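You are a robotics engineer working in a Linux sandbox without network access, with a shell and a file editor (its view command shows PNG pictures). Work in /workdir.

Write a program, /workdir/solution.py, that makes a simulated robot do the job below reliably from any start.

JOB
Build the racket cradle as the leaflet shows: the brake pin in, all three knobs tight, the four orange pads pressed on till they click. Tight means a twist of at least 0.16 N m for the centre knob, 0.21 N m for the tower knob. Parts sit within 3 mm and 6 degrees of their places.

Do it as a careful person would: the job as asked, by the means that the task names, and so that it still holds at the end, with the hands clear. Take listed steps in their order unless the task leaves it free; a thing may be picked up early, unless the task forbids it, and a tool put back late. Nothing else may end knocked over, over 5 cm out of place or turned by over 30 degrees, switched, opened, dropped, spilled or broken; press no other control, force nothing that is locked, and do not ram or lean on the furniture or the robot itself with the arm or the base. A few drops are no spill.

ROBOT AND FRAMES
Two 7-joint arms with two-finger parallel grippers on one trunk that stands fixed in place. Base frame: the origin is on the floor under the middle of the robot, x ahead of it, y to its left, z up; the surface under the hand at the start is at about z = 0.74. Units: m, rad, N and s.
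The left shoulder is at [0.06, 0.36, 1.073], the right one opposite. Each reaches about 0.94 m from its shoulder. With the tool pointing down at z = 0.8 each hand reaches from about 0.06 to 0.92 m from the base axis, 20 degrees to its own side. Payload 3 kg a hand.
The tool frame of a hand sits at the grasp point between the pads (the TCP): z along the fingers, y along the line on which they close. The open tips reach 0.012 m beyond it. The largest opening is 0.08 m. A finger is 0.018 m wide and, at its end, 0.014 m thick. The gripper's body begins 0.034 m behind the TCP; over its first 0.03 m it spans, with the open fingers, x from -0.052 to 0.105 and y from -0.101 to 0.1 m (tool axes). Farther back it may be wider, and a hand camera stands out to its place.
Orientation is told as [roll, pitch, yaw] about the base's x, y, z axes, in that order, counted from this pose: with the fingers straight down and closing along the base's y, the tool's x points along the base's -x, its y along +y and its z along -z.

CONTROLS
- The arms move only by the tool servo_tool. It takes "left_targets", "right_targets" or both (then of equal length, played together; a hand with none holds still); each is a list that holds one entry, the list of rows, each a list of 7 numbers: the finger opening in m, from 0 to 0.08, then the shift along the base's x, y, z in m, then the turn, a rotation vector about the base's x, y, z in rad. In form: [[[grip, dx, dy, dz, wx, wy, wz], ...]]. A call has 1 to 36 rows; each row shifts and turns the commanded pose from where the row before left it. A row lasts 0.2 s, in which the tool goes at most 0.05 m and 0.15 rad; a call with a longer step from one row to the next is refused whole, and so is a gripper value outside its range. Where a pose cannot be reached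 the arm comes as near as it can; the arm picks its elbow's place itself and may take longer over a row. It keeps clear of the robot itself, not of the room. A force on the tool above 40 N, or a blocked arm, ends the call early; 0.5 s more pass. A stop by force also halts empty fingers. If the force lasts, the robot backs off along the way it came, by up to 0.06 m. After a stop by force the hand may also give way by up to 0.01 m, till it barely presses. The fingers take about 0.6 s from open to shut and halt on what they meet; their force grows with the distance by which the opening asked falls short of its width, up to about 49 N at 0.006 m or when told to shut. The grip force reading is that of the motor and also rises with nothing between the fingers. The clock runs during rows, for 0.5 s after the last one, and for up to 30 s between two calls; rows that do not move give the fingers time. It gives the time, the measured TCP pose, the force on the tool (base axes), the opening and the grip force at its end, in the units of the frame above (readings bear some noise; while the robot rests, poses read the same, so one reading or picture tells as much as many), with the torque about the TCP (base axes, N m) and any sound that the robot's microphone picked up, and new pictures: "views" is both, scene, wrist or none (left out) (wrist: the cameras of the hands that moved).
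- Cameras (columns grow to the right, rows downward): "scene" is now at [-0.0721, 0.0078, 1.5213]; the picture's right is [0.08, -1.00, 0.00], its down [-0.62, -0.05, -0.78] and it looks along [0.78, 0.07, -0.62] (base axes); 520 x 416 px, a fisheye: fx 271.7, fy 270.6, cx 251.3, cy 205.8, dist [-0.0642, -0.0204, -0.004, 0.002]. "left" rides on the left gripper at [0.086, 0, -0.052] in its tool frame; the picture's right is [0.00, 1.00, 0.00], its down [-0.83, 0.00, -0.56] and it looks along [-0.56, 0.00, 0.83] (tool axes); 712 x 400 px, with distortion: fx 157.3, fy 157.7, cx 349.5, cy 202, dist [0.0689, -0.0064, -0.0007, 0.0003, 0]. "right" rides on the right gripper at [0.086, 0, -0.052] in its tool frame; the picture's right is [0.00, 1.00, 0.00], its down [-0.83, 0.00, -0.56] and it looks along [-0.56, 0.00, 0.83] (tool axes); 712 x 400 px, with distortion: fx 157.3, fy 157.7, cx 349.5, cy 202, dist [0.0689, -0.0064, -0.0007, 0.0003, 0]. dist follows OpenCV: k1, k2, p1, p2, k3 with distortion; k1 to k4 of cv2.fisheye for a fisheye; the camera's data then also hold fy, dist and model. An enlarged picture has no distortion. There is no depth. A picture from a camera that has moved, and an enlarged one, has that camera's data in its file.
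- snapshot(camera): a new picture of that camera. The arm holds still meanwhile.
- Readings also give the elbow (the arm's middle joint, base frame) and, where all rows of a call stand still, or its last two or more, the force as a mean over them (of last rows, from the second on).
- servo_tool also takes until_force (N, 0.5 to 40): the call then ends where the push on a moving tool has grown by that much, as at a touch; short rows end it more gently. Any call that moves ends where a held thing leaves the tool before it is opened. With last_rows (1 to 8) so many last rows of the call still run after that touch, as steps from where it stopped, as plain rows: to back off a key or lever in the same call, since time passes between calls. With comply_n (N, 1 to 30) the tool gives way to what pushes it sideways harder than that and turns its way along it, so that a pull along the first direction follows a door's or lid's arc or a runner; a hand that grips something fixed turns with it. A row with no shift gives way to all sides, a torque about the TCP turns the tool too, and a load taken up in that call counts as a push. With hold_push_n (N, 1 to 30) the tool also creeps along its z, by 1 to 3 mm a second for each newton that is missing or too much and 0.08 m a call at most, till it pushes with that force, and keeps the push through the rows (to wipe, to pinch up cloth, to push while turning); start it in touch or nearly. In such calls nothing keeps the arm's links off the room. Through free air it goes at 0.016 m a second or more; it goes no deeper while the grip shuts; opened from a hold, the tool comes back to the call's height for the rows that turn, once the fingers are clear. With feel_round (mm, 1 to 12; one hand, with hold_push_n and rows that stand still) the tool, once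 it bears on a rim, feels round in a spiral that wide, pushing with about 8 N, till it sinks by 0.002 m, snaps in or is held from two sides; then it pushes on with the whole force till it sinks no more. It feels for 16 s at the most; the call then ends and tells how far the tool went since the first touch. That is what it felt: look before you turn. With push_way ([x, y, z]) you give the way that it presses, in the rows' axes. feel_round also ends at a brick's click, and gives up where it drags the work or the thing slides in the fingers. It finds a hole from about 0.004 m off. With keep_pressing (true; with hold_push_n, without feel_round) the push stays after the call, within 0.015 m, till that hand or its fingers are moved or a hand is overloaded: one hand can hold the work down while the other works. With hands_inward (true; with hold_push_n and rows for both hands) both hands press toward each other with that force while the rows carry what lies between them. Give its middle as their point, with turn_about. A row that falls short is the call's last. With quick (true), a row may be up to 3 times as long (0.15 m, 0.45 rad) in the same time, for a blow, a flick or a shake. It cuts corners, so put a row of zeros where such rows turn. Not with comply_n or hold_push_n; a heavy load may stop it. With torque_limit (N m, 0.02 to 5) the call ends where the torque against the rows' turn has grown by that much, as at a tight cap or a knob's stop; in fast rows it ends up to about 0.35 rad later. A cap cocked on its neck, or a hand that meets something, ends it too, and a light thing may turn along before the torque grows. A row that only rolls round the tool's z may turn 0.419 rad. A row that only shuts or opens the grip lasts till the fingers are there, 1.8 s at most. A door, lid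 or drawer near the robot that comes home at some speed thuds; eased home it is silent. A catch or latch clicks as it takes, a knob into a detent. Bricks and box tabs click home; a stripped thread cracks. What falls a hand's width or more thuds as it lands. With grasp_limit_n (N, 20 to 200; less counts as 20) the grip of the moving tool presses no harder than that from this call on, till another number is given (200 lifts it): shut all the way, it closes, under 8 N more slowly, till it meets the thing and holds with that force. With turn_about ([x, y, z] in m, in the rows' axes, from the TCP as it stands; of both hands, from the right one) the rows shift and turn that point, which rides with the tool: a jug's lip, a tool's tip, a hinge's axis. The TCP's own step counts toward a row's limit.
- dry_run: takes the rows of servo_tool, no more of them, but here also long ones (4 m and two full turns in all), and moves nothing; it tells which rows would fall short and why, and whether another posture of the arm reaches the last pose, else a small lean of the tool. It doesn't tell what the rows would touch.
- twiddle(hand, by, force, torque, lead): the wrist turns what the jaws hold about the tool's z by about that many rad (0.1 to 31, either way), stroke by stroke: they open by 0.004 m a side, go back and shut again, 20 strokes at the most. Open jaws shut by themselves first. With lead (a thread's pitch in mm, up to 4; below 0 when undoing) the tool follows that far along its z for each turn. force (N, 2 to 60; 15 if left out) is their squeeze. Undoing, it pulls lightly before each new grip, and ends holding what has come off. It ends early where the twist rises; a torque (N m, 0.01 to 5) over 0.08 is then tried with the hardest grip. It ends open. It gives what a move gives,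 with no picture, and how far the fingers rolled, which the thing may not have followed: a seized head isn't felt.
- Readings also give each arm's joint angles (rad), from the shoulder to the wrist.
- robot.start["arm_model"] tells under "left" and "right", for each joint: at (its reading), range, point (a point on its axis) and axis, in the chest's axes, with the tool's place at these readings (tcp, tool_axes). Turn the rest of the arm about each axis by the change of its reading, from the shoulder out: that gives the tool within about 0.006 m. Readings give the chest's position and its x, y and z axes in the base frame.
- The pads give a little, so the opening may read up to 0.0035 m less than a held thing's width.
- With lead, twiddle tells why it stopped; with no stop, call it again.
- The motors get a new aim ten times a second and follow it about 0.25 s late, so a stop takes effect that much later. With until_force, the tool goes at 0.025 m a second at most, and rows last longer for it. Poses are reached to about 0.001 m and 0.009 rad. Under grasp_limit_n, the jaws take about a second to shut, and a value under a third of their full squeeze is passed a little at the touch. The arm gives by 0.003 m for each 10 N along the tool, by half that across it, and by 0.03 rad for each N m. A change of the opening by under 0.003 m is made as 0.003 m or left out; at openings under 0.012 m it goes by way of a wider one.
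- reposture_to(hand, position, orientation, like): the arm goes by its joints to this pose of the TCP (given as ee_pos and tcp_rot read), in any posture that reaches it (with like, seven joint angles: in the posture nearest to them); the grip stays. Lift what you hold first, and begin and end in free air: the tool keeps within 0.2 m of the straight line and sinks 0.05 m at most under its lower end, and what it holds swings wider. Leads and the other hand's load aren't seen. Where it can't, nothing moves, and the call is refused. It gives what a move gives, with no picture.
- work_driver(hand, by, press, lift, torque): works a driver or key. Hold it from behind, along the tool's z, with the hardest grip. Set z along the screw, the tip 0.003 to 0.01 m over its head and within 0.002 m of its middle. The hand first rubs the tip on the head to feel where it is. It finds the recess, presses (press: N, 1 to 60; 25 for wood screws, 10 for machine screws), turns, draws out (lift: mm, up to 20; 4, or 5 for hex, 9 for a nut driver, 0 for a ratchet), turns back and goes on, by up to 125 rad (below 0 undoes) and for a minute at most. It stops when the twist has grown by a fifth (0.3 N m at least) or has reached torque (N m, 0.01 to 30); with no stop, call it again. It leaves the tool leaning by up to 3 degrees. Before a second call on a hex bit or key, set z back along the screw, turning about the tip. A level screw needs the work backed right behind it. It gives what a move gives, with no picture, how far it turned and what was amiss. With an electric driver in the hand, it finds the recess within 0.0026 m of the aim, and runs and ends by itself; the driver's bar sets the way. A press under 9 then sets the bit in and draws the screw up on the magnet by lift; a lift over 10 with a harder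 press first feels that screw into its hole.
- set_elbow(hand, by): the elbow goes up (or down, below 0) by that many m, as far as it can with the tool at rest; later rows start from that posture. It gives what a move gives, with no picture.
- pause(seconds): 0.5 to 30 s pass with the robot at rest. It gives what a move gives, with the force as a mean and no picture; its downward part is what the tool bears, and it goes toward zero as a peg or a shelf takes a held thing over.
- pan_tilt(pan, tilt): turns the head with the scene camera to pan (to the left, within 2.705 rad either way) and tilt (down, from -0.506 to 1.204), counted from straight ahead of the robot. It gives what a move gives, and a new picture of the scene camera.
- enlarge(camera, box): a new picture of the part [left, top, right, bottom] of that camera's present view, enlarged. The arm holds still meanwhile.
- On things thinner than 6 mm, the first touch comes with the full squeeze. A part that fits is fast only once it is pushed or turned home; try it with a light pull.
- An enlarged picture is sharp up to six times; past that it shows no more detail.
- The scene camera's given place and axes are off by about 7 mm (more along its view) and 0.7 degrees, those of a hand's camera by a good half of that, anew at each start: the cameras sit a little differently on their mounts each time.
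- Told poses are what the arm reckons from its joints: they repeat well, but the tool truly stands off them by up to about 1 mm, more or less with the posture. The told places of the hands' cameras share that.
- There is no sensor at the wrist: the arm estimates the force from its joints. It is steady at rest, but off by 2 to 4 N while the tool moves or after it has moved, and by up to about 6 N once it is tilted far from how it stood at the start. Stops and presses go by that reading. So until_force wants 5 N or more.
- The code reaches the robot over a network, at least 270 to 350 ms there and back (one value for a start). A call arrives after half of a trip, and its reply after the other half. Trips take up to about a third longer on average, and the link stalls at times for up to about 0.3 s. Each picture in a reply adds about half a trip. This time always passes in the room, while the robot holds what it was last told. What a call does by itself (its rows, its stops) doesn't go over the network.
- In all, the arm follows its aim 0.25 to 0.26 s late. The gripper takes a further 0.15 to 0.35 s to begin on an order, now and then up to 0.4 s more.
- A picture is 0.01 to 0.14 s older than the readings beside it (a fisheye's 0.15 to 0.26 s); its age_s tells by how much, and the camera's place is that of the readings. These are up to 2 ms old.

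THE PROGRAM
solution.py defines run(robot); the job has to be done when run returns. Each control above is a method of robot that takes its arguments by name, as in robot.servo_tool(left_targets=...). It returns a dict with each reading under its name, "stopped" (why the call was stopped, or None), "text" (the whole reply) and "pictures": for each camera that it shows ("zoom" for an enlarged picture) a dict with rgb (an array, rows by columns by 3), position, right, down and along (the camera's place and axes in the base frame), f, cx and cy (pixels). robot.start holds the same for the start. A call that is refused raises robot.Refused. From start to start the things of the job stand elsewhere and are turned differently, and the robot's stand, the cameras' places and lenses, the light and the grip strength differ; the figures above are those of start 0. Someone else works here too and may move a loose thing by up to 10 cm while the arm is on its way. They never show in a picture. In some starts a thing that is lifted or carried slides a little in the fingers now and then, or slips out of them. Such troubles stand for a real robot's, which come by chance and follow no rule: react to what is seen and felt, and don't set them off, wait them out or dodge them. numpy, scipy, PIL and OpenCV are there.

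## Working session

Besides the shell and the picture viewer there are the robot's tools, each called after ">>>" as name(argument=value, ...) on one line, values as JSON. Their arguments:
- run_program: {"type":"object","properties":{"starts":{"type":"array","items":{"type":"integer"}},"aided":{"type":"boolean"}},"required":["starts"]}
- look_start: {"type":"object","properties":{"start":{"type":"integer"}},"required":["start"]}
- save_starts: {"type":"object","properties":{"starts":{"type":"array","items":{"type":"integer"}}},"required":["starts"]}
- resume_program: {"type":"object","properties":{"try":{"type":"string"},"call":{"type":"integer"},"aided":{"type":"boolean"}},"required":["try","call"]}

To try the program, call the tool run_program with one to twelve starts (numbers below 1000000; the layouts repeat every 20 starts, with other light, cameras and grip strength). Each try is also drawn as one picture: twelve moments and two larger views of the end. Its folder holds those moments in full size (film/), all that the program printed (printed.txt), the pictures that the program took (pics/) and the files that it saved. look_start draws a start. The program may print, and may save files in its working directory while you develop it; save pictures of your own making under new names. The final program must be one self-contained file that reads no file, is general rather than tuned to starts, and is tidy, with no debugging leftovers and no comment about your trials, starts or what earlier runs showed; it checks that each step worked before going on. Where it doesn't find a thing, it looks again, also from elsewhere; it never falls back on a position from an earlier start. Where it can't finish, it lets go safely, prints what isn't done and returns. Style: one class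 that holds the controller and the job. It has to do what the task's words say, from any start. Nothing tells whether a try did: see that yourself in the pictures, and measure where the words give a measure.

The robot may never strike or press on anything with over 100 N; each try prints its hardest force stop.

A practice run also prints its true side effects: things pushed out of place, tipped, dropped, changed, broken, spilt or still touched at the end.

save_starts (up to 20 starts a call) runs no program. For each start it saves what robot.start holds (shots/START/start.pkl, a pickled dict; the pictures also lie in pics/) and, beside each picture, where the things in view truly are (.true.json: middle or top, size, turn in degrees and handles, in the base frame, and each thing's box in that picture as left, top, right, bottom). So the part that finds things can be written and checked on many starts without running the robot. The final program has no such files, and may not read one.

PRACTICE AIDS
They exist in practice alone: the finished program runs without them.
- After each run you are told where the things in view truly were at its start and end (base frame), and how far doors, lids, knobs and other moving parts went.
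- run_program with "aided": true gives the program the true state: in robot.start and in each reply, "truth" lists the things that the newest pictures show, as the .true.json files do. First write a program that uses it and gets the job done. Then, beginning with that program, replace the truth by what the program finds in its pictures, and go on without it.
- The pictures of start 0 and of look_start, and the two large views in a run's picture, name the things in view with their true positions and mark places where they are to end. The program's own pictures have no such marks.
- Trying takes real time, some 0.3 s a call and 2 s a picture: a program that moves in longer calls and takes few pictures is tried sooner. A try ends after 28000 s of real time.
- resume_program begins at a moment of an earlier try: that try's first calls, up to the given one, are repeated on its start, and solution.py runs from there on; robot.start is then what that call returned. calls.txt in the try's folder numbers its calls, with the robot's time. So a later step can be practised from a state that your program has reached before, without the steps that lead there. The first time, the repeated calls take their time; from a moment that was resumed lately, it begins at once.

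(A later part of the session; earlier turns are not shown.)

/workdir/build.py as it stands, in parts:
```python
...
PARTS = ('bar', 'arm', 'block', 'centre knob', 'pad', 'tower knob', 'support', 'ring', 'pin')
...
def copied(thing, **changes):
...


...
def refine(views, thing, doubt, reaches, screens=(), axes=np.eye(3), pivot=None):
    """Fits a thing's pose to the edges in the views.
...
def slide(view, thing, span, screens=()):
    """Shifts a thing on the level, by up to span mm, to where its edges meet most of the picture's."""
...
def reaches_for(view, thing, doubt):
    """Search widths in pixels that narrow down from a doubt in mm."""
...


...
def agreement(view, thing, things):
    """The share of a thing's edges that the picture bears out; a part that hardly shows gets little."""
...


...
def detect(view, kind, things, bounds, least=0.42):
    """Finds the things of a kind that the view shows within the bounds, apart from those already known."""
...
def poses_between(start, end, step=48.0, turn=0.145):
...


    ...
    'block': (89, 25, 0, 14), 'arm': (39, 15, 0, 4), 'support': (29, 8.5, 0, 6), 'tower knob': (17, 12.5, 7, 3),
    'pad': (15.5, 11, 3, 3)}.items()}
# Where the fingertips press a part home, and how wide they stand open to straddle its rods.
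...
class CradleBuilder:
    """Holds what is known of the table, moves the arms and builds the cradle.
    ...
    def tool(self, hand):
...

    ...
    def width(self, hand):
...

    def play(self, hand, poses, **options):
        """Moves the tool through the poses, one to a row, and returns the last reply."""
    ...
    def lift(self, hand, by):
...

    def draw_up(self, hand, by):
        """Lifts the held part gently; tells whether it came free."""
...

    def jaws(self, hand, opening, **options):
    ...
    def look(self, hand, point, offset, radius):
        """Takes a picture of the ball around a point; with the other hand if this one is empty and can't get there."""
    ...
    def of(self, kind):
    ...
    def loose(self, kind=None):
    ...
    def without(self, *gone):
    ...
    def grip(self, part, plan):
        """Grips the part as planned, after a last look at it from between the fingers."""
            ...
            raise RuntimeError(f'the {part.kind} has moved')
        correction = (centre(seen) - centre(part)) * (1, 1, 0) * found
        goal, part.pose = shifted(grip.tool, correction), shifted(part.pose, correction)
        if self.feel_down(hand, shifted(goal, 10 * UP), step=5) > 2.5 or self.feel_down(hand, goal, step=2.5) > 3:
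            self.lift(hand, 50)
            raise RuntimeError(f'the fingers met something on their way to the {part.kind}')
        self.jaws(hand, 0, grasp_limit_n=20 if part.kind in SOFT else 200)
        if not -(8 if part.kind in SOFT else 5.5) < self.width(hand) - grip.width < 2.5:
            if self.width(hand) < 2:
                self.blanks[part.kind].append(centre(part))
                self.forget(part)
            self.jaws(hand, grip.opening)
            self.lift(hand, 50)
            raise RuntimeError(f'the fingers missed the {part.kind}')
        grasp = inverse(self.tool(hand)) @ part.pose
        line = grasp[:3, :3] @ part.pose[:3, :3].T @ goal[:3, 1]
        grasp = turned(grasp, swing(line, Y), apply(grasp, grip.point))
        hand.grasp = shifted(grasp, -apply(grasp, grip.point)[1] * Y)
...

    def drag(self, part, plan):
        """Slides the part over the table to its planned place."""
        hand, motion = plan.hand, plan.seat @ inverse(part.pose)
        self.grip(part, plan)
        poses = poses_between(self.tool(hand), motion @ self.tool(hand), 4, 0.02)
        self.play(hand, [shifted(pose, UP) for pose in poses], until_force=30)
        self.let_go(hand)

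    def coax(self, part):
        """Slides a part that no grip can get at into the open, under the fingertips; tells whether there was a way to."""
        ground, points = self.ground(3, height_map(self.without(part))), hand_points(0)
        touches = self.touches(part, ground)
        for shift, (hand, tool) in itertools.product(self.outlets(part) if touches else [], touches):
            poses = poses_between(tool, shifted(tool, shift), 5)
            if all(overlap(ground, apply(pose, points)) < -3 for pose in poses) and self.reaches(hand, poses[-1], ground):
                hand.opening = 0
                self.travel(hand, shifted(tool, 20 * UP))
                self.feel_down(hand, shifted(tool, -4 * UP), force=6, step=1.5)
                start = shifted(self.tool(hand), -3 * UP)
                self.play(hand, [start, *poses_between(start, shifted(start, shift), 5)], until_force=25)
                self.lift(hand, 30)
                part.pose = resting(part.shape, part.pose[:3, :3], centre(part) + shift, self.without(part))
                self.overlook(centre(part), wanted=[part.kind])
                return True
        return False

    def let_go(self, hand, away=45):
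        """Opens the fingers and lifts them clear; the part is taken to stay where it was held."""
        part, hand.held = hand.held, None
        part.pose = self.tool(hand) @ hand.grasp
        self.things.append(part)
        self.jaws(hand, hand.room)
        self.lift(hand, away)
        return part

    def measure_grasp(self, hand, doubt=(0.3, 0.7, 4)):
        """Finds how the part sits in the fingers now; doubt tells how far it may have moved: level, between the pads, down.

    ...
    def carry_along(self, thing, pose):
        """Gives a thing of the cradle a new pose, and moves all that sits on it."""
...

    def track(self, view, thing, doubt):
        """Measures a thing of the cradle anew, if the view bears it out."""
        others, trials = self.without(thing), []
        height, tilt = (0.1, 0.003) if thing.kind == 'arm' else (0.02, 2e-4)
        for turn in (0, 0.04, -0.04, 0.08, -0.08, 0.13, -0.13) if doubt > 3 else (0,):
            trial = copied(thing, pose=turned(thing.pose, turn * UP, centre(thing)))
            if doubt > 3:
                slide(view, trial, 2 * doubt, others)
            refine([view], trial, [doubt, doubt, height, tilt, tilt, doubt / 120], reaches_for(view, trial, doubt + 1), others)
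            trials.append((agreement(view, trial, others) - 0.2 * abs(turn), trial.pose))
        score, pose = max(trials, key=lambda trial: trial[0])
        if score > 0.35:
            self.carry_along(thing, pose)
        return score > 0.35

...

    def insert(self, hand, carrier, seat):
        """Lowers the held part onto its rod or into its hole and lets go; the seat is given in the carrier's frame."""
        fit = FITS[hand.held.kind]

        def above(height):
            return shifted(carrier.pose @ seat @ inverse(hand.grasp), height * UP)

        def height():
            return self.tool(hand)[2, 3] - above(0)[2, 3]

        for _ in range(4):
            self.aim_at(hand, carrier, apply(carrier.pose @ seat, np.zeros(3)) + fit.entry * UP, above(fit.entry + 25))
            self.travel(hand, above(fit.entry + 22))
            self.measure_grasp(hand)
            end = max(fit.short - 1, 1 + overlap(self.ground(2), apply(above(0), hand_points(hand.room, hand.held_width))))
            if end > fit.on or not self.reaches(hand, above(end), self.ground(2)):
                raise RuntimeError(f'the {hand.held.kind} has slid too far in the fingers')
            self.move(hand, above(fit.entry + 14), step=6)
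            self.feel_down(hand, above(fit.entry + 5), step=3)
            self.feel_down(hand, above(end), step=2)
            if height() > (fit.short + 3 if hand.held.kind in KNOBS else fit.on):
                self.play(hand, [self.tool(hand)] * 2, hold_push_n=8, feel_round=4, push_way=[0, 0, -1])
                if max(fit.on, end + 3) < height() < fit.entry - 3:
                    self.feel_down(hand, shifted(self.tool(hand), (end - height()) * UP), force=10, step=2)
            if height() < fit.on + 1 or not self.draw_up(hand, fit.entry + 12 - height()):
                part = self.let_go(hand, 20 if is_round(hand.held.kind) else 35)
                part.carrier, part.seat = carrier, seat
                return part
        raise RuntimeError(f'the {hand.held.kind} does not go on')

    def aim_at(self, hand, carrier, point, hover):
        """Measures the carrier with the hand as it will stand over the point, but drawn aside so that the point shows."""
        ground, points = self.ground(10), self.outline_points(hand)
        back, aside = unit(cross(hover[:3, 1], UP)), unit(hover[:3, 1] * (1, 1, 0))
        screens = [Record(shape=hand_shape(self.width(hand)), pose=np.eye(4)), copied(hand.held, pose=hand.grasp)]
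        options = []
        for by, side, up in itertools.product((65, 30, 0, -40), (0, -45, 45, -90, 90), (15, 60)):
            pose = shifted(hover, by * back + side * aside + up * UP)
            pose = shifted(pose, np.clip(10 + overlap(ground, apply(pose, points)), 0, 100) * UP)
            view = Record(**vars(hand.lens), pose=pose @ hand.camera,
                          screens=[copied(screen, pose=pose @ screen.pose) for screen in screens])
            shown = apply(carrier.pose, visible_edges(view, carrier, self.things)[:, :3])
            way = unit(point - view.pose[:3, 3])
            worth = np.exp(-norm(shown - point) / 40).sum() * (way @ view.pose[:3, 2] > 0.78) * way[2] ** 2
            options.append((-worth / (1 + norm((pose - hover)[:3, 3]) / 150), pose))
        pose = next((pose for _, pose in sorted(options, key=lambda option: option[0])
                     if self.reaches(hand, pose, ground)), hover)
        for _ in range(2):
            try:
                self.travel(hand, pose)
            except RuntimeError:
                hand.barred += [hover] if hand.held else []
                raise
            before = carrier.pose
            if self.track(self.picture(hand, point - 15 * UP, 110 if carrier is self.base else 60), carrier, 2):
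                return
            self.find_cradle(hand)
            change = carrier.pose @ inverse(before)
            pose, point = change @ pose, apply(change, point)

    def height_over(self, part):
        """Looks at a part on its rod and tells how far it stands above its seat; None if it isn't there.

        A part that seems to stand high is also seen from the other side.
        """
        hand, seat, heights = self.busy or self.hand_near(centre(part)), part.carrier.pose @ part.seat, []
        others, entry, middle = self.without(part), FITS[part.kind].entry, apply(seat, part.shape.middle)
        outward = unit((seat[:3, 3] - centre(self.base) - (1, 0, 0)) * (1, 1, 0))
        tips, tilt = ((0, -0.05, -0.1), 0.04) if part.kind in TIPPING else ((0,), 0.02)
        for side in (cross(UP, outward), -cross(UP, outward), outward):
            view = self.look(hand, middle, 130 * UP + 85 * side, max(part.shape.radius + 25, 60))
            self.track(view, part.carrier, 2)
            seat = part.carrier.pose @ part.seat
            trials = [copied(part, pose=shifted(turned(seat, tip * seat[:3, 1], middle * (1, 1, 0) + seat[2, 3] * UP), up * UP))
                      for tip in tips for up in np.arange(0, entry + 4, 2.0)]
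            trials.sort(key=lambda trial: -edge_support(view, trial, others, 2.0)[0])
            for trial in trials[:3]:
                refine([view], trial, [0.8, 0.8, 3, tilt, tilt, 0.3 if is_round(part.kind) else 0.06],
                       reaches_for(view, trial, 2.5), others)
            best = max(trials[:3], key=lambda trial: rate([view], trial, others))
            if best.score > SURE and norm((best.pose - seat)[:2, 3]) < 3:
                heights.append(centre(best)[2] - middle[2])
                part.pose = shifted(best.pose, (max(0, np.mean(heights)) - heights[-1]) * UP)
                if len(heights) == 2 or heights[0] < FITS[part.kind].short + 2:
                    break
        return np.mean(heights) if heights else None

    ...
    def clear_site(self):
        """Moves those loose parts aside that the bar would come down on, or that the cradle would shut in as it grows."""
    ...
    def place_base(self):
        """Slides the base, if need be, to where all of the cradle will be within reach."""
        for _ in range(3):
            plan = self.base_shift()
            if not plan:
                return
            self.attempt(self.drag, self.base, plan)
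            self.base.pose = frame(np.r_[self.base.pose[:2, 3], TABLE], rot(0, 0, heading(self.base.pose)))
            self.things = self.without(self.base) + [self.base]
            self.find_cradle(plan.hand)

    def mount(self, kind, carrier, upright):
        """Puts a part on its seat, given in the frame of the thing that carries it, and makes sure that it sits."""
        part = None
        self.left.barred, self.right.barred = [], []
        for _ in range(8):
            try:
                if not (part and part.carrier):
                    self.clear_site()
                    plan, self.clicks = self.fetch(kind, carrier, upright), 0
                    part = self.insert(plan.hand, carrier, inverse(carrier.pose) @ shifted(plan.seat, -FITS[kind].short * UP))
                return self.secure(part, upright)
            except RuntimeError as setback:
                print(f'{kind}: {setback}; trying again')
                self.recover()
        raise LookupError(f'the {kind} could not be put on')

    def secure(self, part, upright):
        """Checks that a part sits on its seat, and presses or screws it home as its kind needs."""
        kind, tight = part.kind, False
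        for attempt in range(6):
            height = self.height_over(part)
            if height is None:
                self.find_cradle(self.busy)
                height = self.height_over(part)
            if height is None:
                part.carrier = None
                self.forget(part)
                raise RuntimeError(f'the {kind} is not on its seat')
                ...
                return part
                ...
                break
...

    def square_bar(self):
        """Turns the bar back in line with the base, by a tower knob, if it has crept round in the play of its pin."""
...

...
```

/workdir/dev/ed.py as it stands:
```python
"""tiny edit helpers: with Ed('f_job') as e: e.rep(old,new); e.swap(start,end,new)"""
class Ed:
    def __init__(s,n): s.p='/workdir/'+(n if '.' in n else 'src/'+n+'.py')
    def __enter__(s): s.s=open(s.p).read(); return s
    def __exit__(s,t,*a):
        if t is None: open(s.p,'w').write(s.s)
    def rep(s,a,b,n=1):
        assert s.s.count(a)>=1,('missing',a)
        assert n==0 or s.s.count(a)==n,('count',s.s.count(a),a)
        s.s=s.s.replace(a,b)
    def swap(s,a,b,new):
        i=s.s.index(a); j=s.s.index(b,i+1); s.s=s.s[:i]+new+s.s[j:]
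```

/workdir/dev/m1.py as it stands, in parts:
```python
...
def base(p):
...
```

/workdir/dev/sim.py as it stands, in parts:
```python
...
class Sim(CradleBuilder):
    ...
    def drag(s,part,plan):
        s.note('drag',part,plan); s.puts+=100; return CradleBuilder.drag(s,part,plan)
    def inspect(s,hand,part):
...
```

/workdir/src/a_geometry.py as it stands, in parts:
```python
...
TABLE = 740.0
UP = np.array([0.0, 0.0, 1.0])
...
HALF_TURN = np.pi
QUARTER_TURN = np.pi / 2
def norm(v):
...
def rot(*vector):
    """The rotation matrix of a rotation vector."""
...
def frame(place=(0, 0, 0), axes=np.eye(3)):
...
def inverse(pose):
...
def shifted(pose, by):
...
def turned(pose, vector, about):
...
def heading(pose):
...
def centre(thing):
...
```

```bash
cd /workdir; for k in pad "tower knob" "centre knob" support arm pin; do echo -n "$k: "; grep -h "< insert $k(" runs/02[79]_start*/log.txt | sed -e 's/.*(\([^|]*\)|.*/\1/' | awk '{printf "%.0f ",$3}' | tr ' ' '\n' | sort -n | uniq -c | awk '{printf "%s×%s ",$2,$1}'; echo; done
cat > /tmp/e.py <<'E'
exec(open('/workdir/dev/ed.py').read())
with Ed('f_job') as e:
    e.swap("    def track(self, view, thing, doubt):","    def insert(",'''    def track(self, view, thing):
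        """Measures a thing of the cradle anew, if the view bears it out; tries it turned further until the fit is plain."""
        others, best, best_score = self.without(thing), None, 0.35
        height, tilt = (0.1, 0.003) if thing.kind == 'arm' else (0.02, 2e-4)
        spins = thing.kind == 'bar' and not any(pin.carrier for pin in self.of('pin'))
        for index, turn in enumerate([0, 0, *np.outer(np.arange(1, 38 if spins else 4), (0.043, -0.043)).ravel()]):
            trial, doubt = copied(thing, pose=turned(thing.pose, turn * UP, thing.pose[:3, 3])), 5 if index else 2
            if index:
                slide(view, trial, 2 * doubt, others)
            refine([view], trial, [doubt, doubt, height, tilt, tilt, doubt / 120], reaches_for(view, trial, 3), others)
            score = agreement(view, trial, others) - 0.01 * min(index, 3)
            if score > best_score:
                best, best_score = trial, score
            if index and best_score > 0.68:
                break
        if best:
            self.carry_along(thing, best.pose)
        return bool(best)

    def find_cradle(self, hand):
        """Measures the base, its bar and its arms from above; if they have been moved, finds them again."""
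        for offset in ((-40, 0, 260), (-70, 0, 390), (-50, 190, 300), (-50, -190, 300)):
            view = self.look(hand, centre(self.base), np.array(offset), 0.85 * offset[2])
            if not self.track(view, self.base):
                found = detect(view, 'base', self.loose(), self.bounds, 0.3)
                if not found:
                    continue
                self.carry_along(self.base, found[0].pose)
            for thing in self.cradle:
                if thing.kind in ('bar', 'arm'):
                    self.track(view, thing)
            return
        raise LookupError('the base is not to be seen')

    def askew(self, hand):
        """Looks how far the bar is turned out of line with the base."""
        self.find_cradle(hand)
        return (heading(self.of('bar')[0].pose) - heading(self.base.pose) + QUARTER_TURN) % HALF_TURN - QUARTER_TURN

''')
    e.rep("carrier is self.base else 60), carrier, 2):","carrier is self.base else 60), carrier):")
    e.rep("self.track(view, part.carrier, 2)","self.track(view, part.carrier)")
    e.rep('''            if height() < fit.on + 1 or not self.draw_up(hand, fit.entry + 12 - height()):
''','''            on = height() < fit.on + 1 and norm((self.tool(hand) - above(0))[:2, 3]) < 6
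            if on or not self.draw_up(hand, fit.entry + 12 - height()):
''')
    e.rep('''                return part
        raise RuntimeError(f'the {hand.held.kind} does not go on')''','''                return part
            if hand.held.kind == 'pin' and abs(self.askew(hand)) > 0.04:
                raise RuntimeError('the bar has swung out of line')
        raise RuntimeError(f'the {hand.held.kind} does not go on')''')
    e.swap("    def drag(self","    def coax(",'''    def drag(self, part, plan):
        """Slides an upright thing to its planned place, without lifting it."""
        hand, motion = plan.hand, plan.seat @ inverse(part.pose)
        self.grip(part, plan)
        hand.held, poses = None, poses_between(self.tool(hand), motion @ self.tool(hand), 4, 0.02)
        self.play(hand, [shifted(pose, UP) for pose in poses], until_force=30)
        pose = self.tool(hand) @ hand.grasp
        part.pose = frame(np.r_[pose[:2, 3], plan.seat[2, 3]], rot(0, 0, heading(pose)))
        self.things.append(part)
        self.jaws(hand, hand.room)
        self.lift(hand, 45)

''')
    e.rep('''            self.base.pose = frame(np.r_[self.base.pose[:2, 3], TABLE], rot(0, 0, heading(self.base.pose)))
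            self.things = self.without(self.base) + [self.base]
''','')
    e.rep("            if self.width(hand) < 2:\n","            if self.width(hand) < 2 and part.kind in PARTS and not part.carrier:\n")
    e.rep('''                    self.clear_site()
''','''                    self.clear_site()
                    if kind == 'pin':
                        self.turn_bar()
''')
    e.rep('''    def square_bar(self):''','''    def turn_bar(self):
        """Turns the bar on its spindle, if need be, until its hole stands over the socket for the pin."""
        bar, = self.of('bar')
        for _ in range(3):
            askew = self.askew(self.busy)
            plan = abs(askew) > 0.025 and self.plan(bar, turned(bar.pose, -askew * UP, centre(bar))[None], 1)
            if not plan:
                return
            self.drag(bar, plan)

    def square_bar(self):''')
    e.rep('''            self.find_cradle(self.busy)
            askew = (heading(bar.pose) - heading(self.base.pose) + QUARTER_TURN) % HALF_TURN - QUARTER_TURN
''','''            askew = self.askew(self.busy)
''')
with Ed('e_reach') as e:
    e.rep("'pad': (15.5, 11, 3, 3)","'pad': (15.5, 8, 3, 3)")
E
python /tmp/e.py; grep -n "track(" src/*.py; grep -n "def heading" -A4 src/a_geometry.py; cat dev/st.py
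```

```text
pad: 890×2 891×6 892×5 893×10 894×23 895×6 902×1 903×1 
tower knob: 877×1 878×3 879×3 880×16 881×4 885×3 
centre knob: 807×1 808×2 809×14 810×1 
support: 853×1 856×1 857×1 858×1 859×4 860×3 861×7 862×5 863×1 864×1 865×2 866×1 867×1 868×2 869×1 
arm: 846×3 847×1 848×3 849×4 850×4 851×8 852×10 853×1 
pin: 762×1 763×1 764×6 765×3 766×3 767×1 770×3 772×1 
src/f_job.py:770:    def track(self, view, thing):
src/f_job.py:793:            if not self.track(view, self.base):
src/f_job.py:800:                    self.track(view, thing)
src/f_job.py:866:            if self.track(self.picture(hand, point - 15 * UP, 110 if carrier is self.base else 60), carrier):
src/f_job.py:883:            self.track(view, part.carrier)
88:def heading(pose):
89-    return np.arctan2(pose[1, 0], pose[0, 0])
90-
91-
92-def circle(radius, at=(0, 0), count=32):
"""offline: load a pickled state into a builder with a fake robot: c=state('014_start0',80)"""
exec(open('/workdir/dev/t12.py').read().split("if __name__")[0])
exec(open('/workdir/dev/appendix.py').read().split('def draw')[0].replace("open('log.txt', 'w')","sys.stdout"))
def state(run,call):
    R=Fake(int(run.split('start')[1])%20); c=CradleBuilder(R); vars(c).update(pickle.load(open('/workdir/runs/%s/state_%04d.pkl'%(run,call),'rb')))
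    for t in c.things: t.shape=SHAPES[t.kind]
    for h in c.hands: R.q[h.name]=c.joints(h); R.ch[h.name]=h.chain
    return c
```

```bash
cd /workdir; export OMP_NUM_THREADS=1 OPENBLAS_NUM_THREADS=1; cat > /tmp/e.py <<'E'
exec(open('/workdir/dev/ed.py').read())
with Ed('f_job') as e:
    e.rep('''            for thing in self.cradle:
                if thing.kind in ('bar', 'arm'):
''','''            for thing in self.of('bar') + self.of('arm'):
                if thing.carrier:
''')
E
python /tmp/e.py; time python dev/sim.py 0-19 0 q
```

```text
13/0 FAIL@1 cpu215 calls[624, 127] puts6803 ['pad', 'pad', 'pad', 'pad'] {'bar: the bar could not be brought to hand': 6, 'bar: no way is found to take the bar': 2, 'Broke off: the bar could not be put on.': 1, 'Not done: bar, pin, centre knob, block, block, arm, arm, support, support, tower knob, tower knob, pad, pad, pad, pad.': 1} []
16/0 FAIL@1 cpu122 calls[363, 10] puts3400  {'bar: no way is found to take the bar': 7, 'bar: the bar could not be brought to hand': 1, 'Broke off: the bar could not be put on.': 1, 'Not done: bar, pin, centre knob, block, block, arm, arm, support, support, tower knob, tower knob, pad, pad, pad, pad.': 1} []
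17/0 ok cpu34 calls[331, 34] puts1 ['pad'] {'pin: the right arm finds no way': 1} 
18 of 20
real	6m50.591s
user	11m52.289s
sys	1m27.117s
```

```bash
cd /workdir; export OMP_NUM_THREADS=1 OPENBLAS_NUM_THREADS=1; cat > /tmp/e.py <<'E'
exec(open('/workdir/dev/ed.py').read())
with Ed('dev/sim.py') as e:
    e.rep("s.puts+=100; return CradleBuilder.drag(s,part,plan)","s.puts+=100; CradleBuilder.drag(s,part,plan); part.true=part.pose; s.robot.want=0")
E
python /tmp/e.py; time python dev/sim.py 13,16 0; python dev/mk.py
```

```text
13/0 ok cpu43 calls[374, 41] puts103 ['pad', 'pad', 'pad', 'pad']  
16/0 ok cpu32 calls[343, 39] puts101   
2 of 2
built 2440 lines {}
real	0m43.912s
user	1m9.505s
sys	0m6.103s
```

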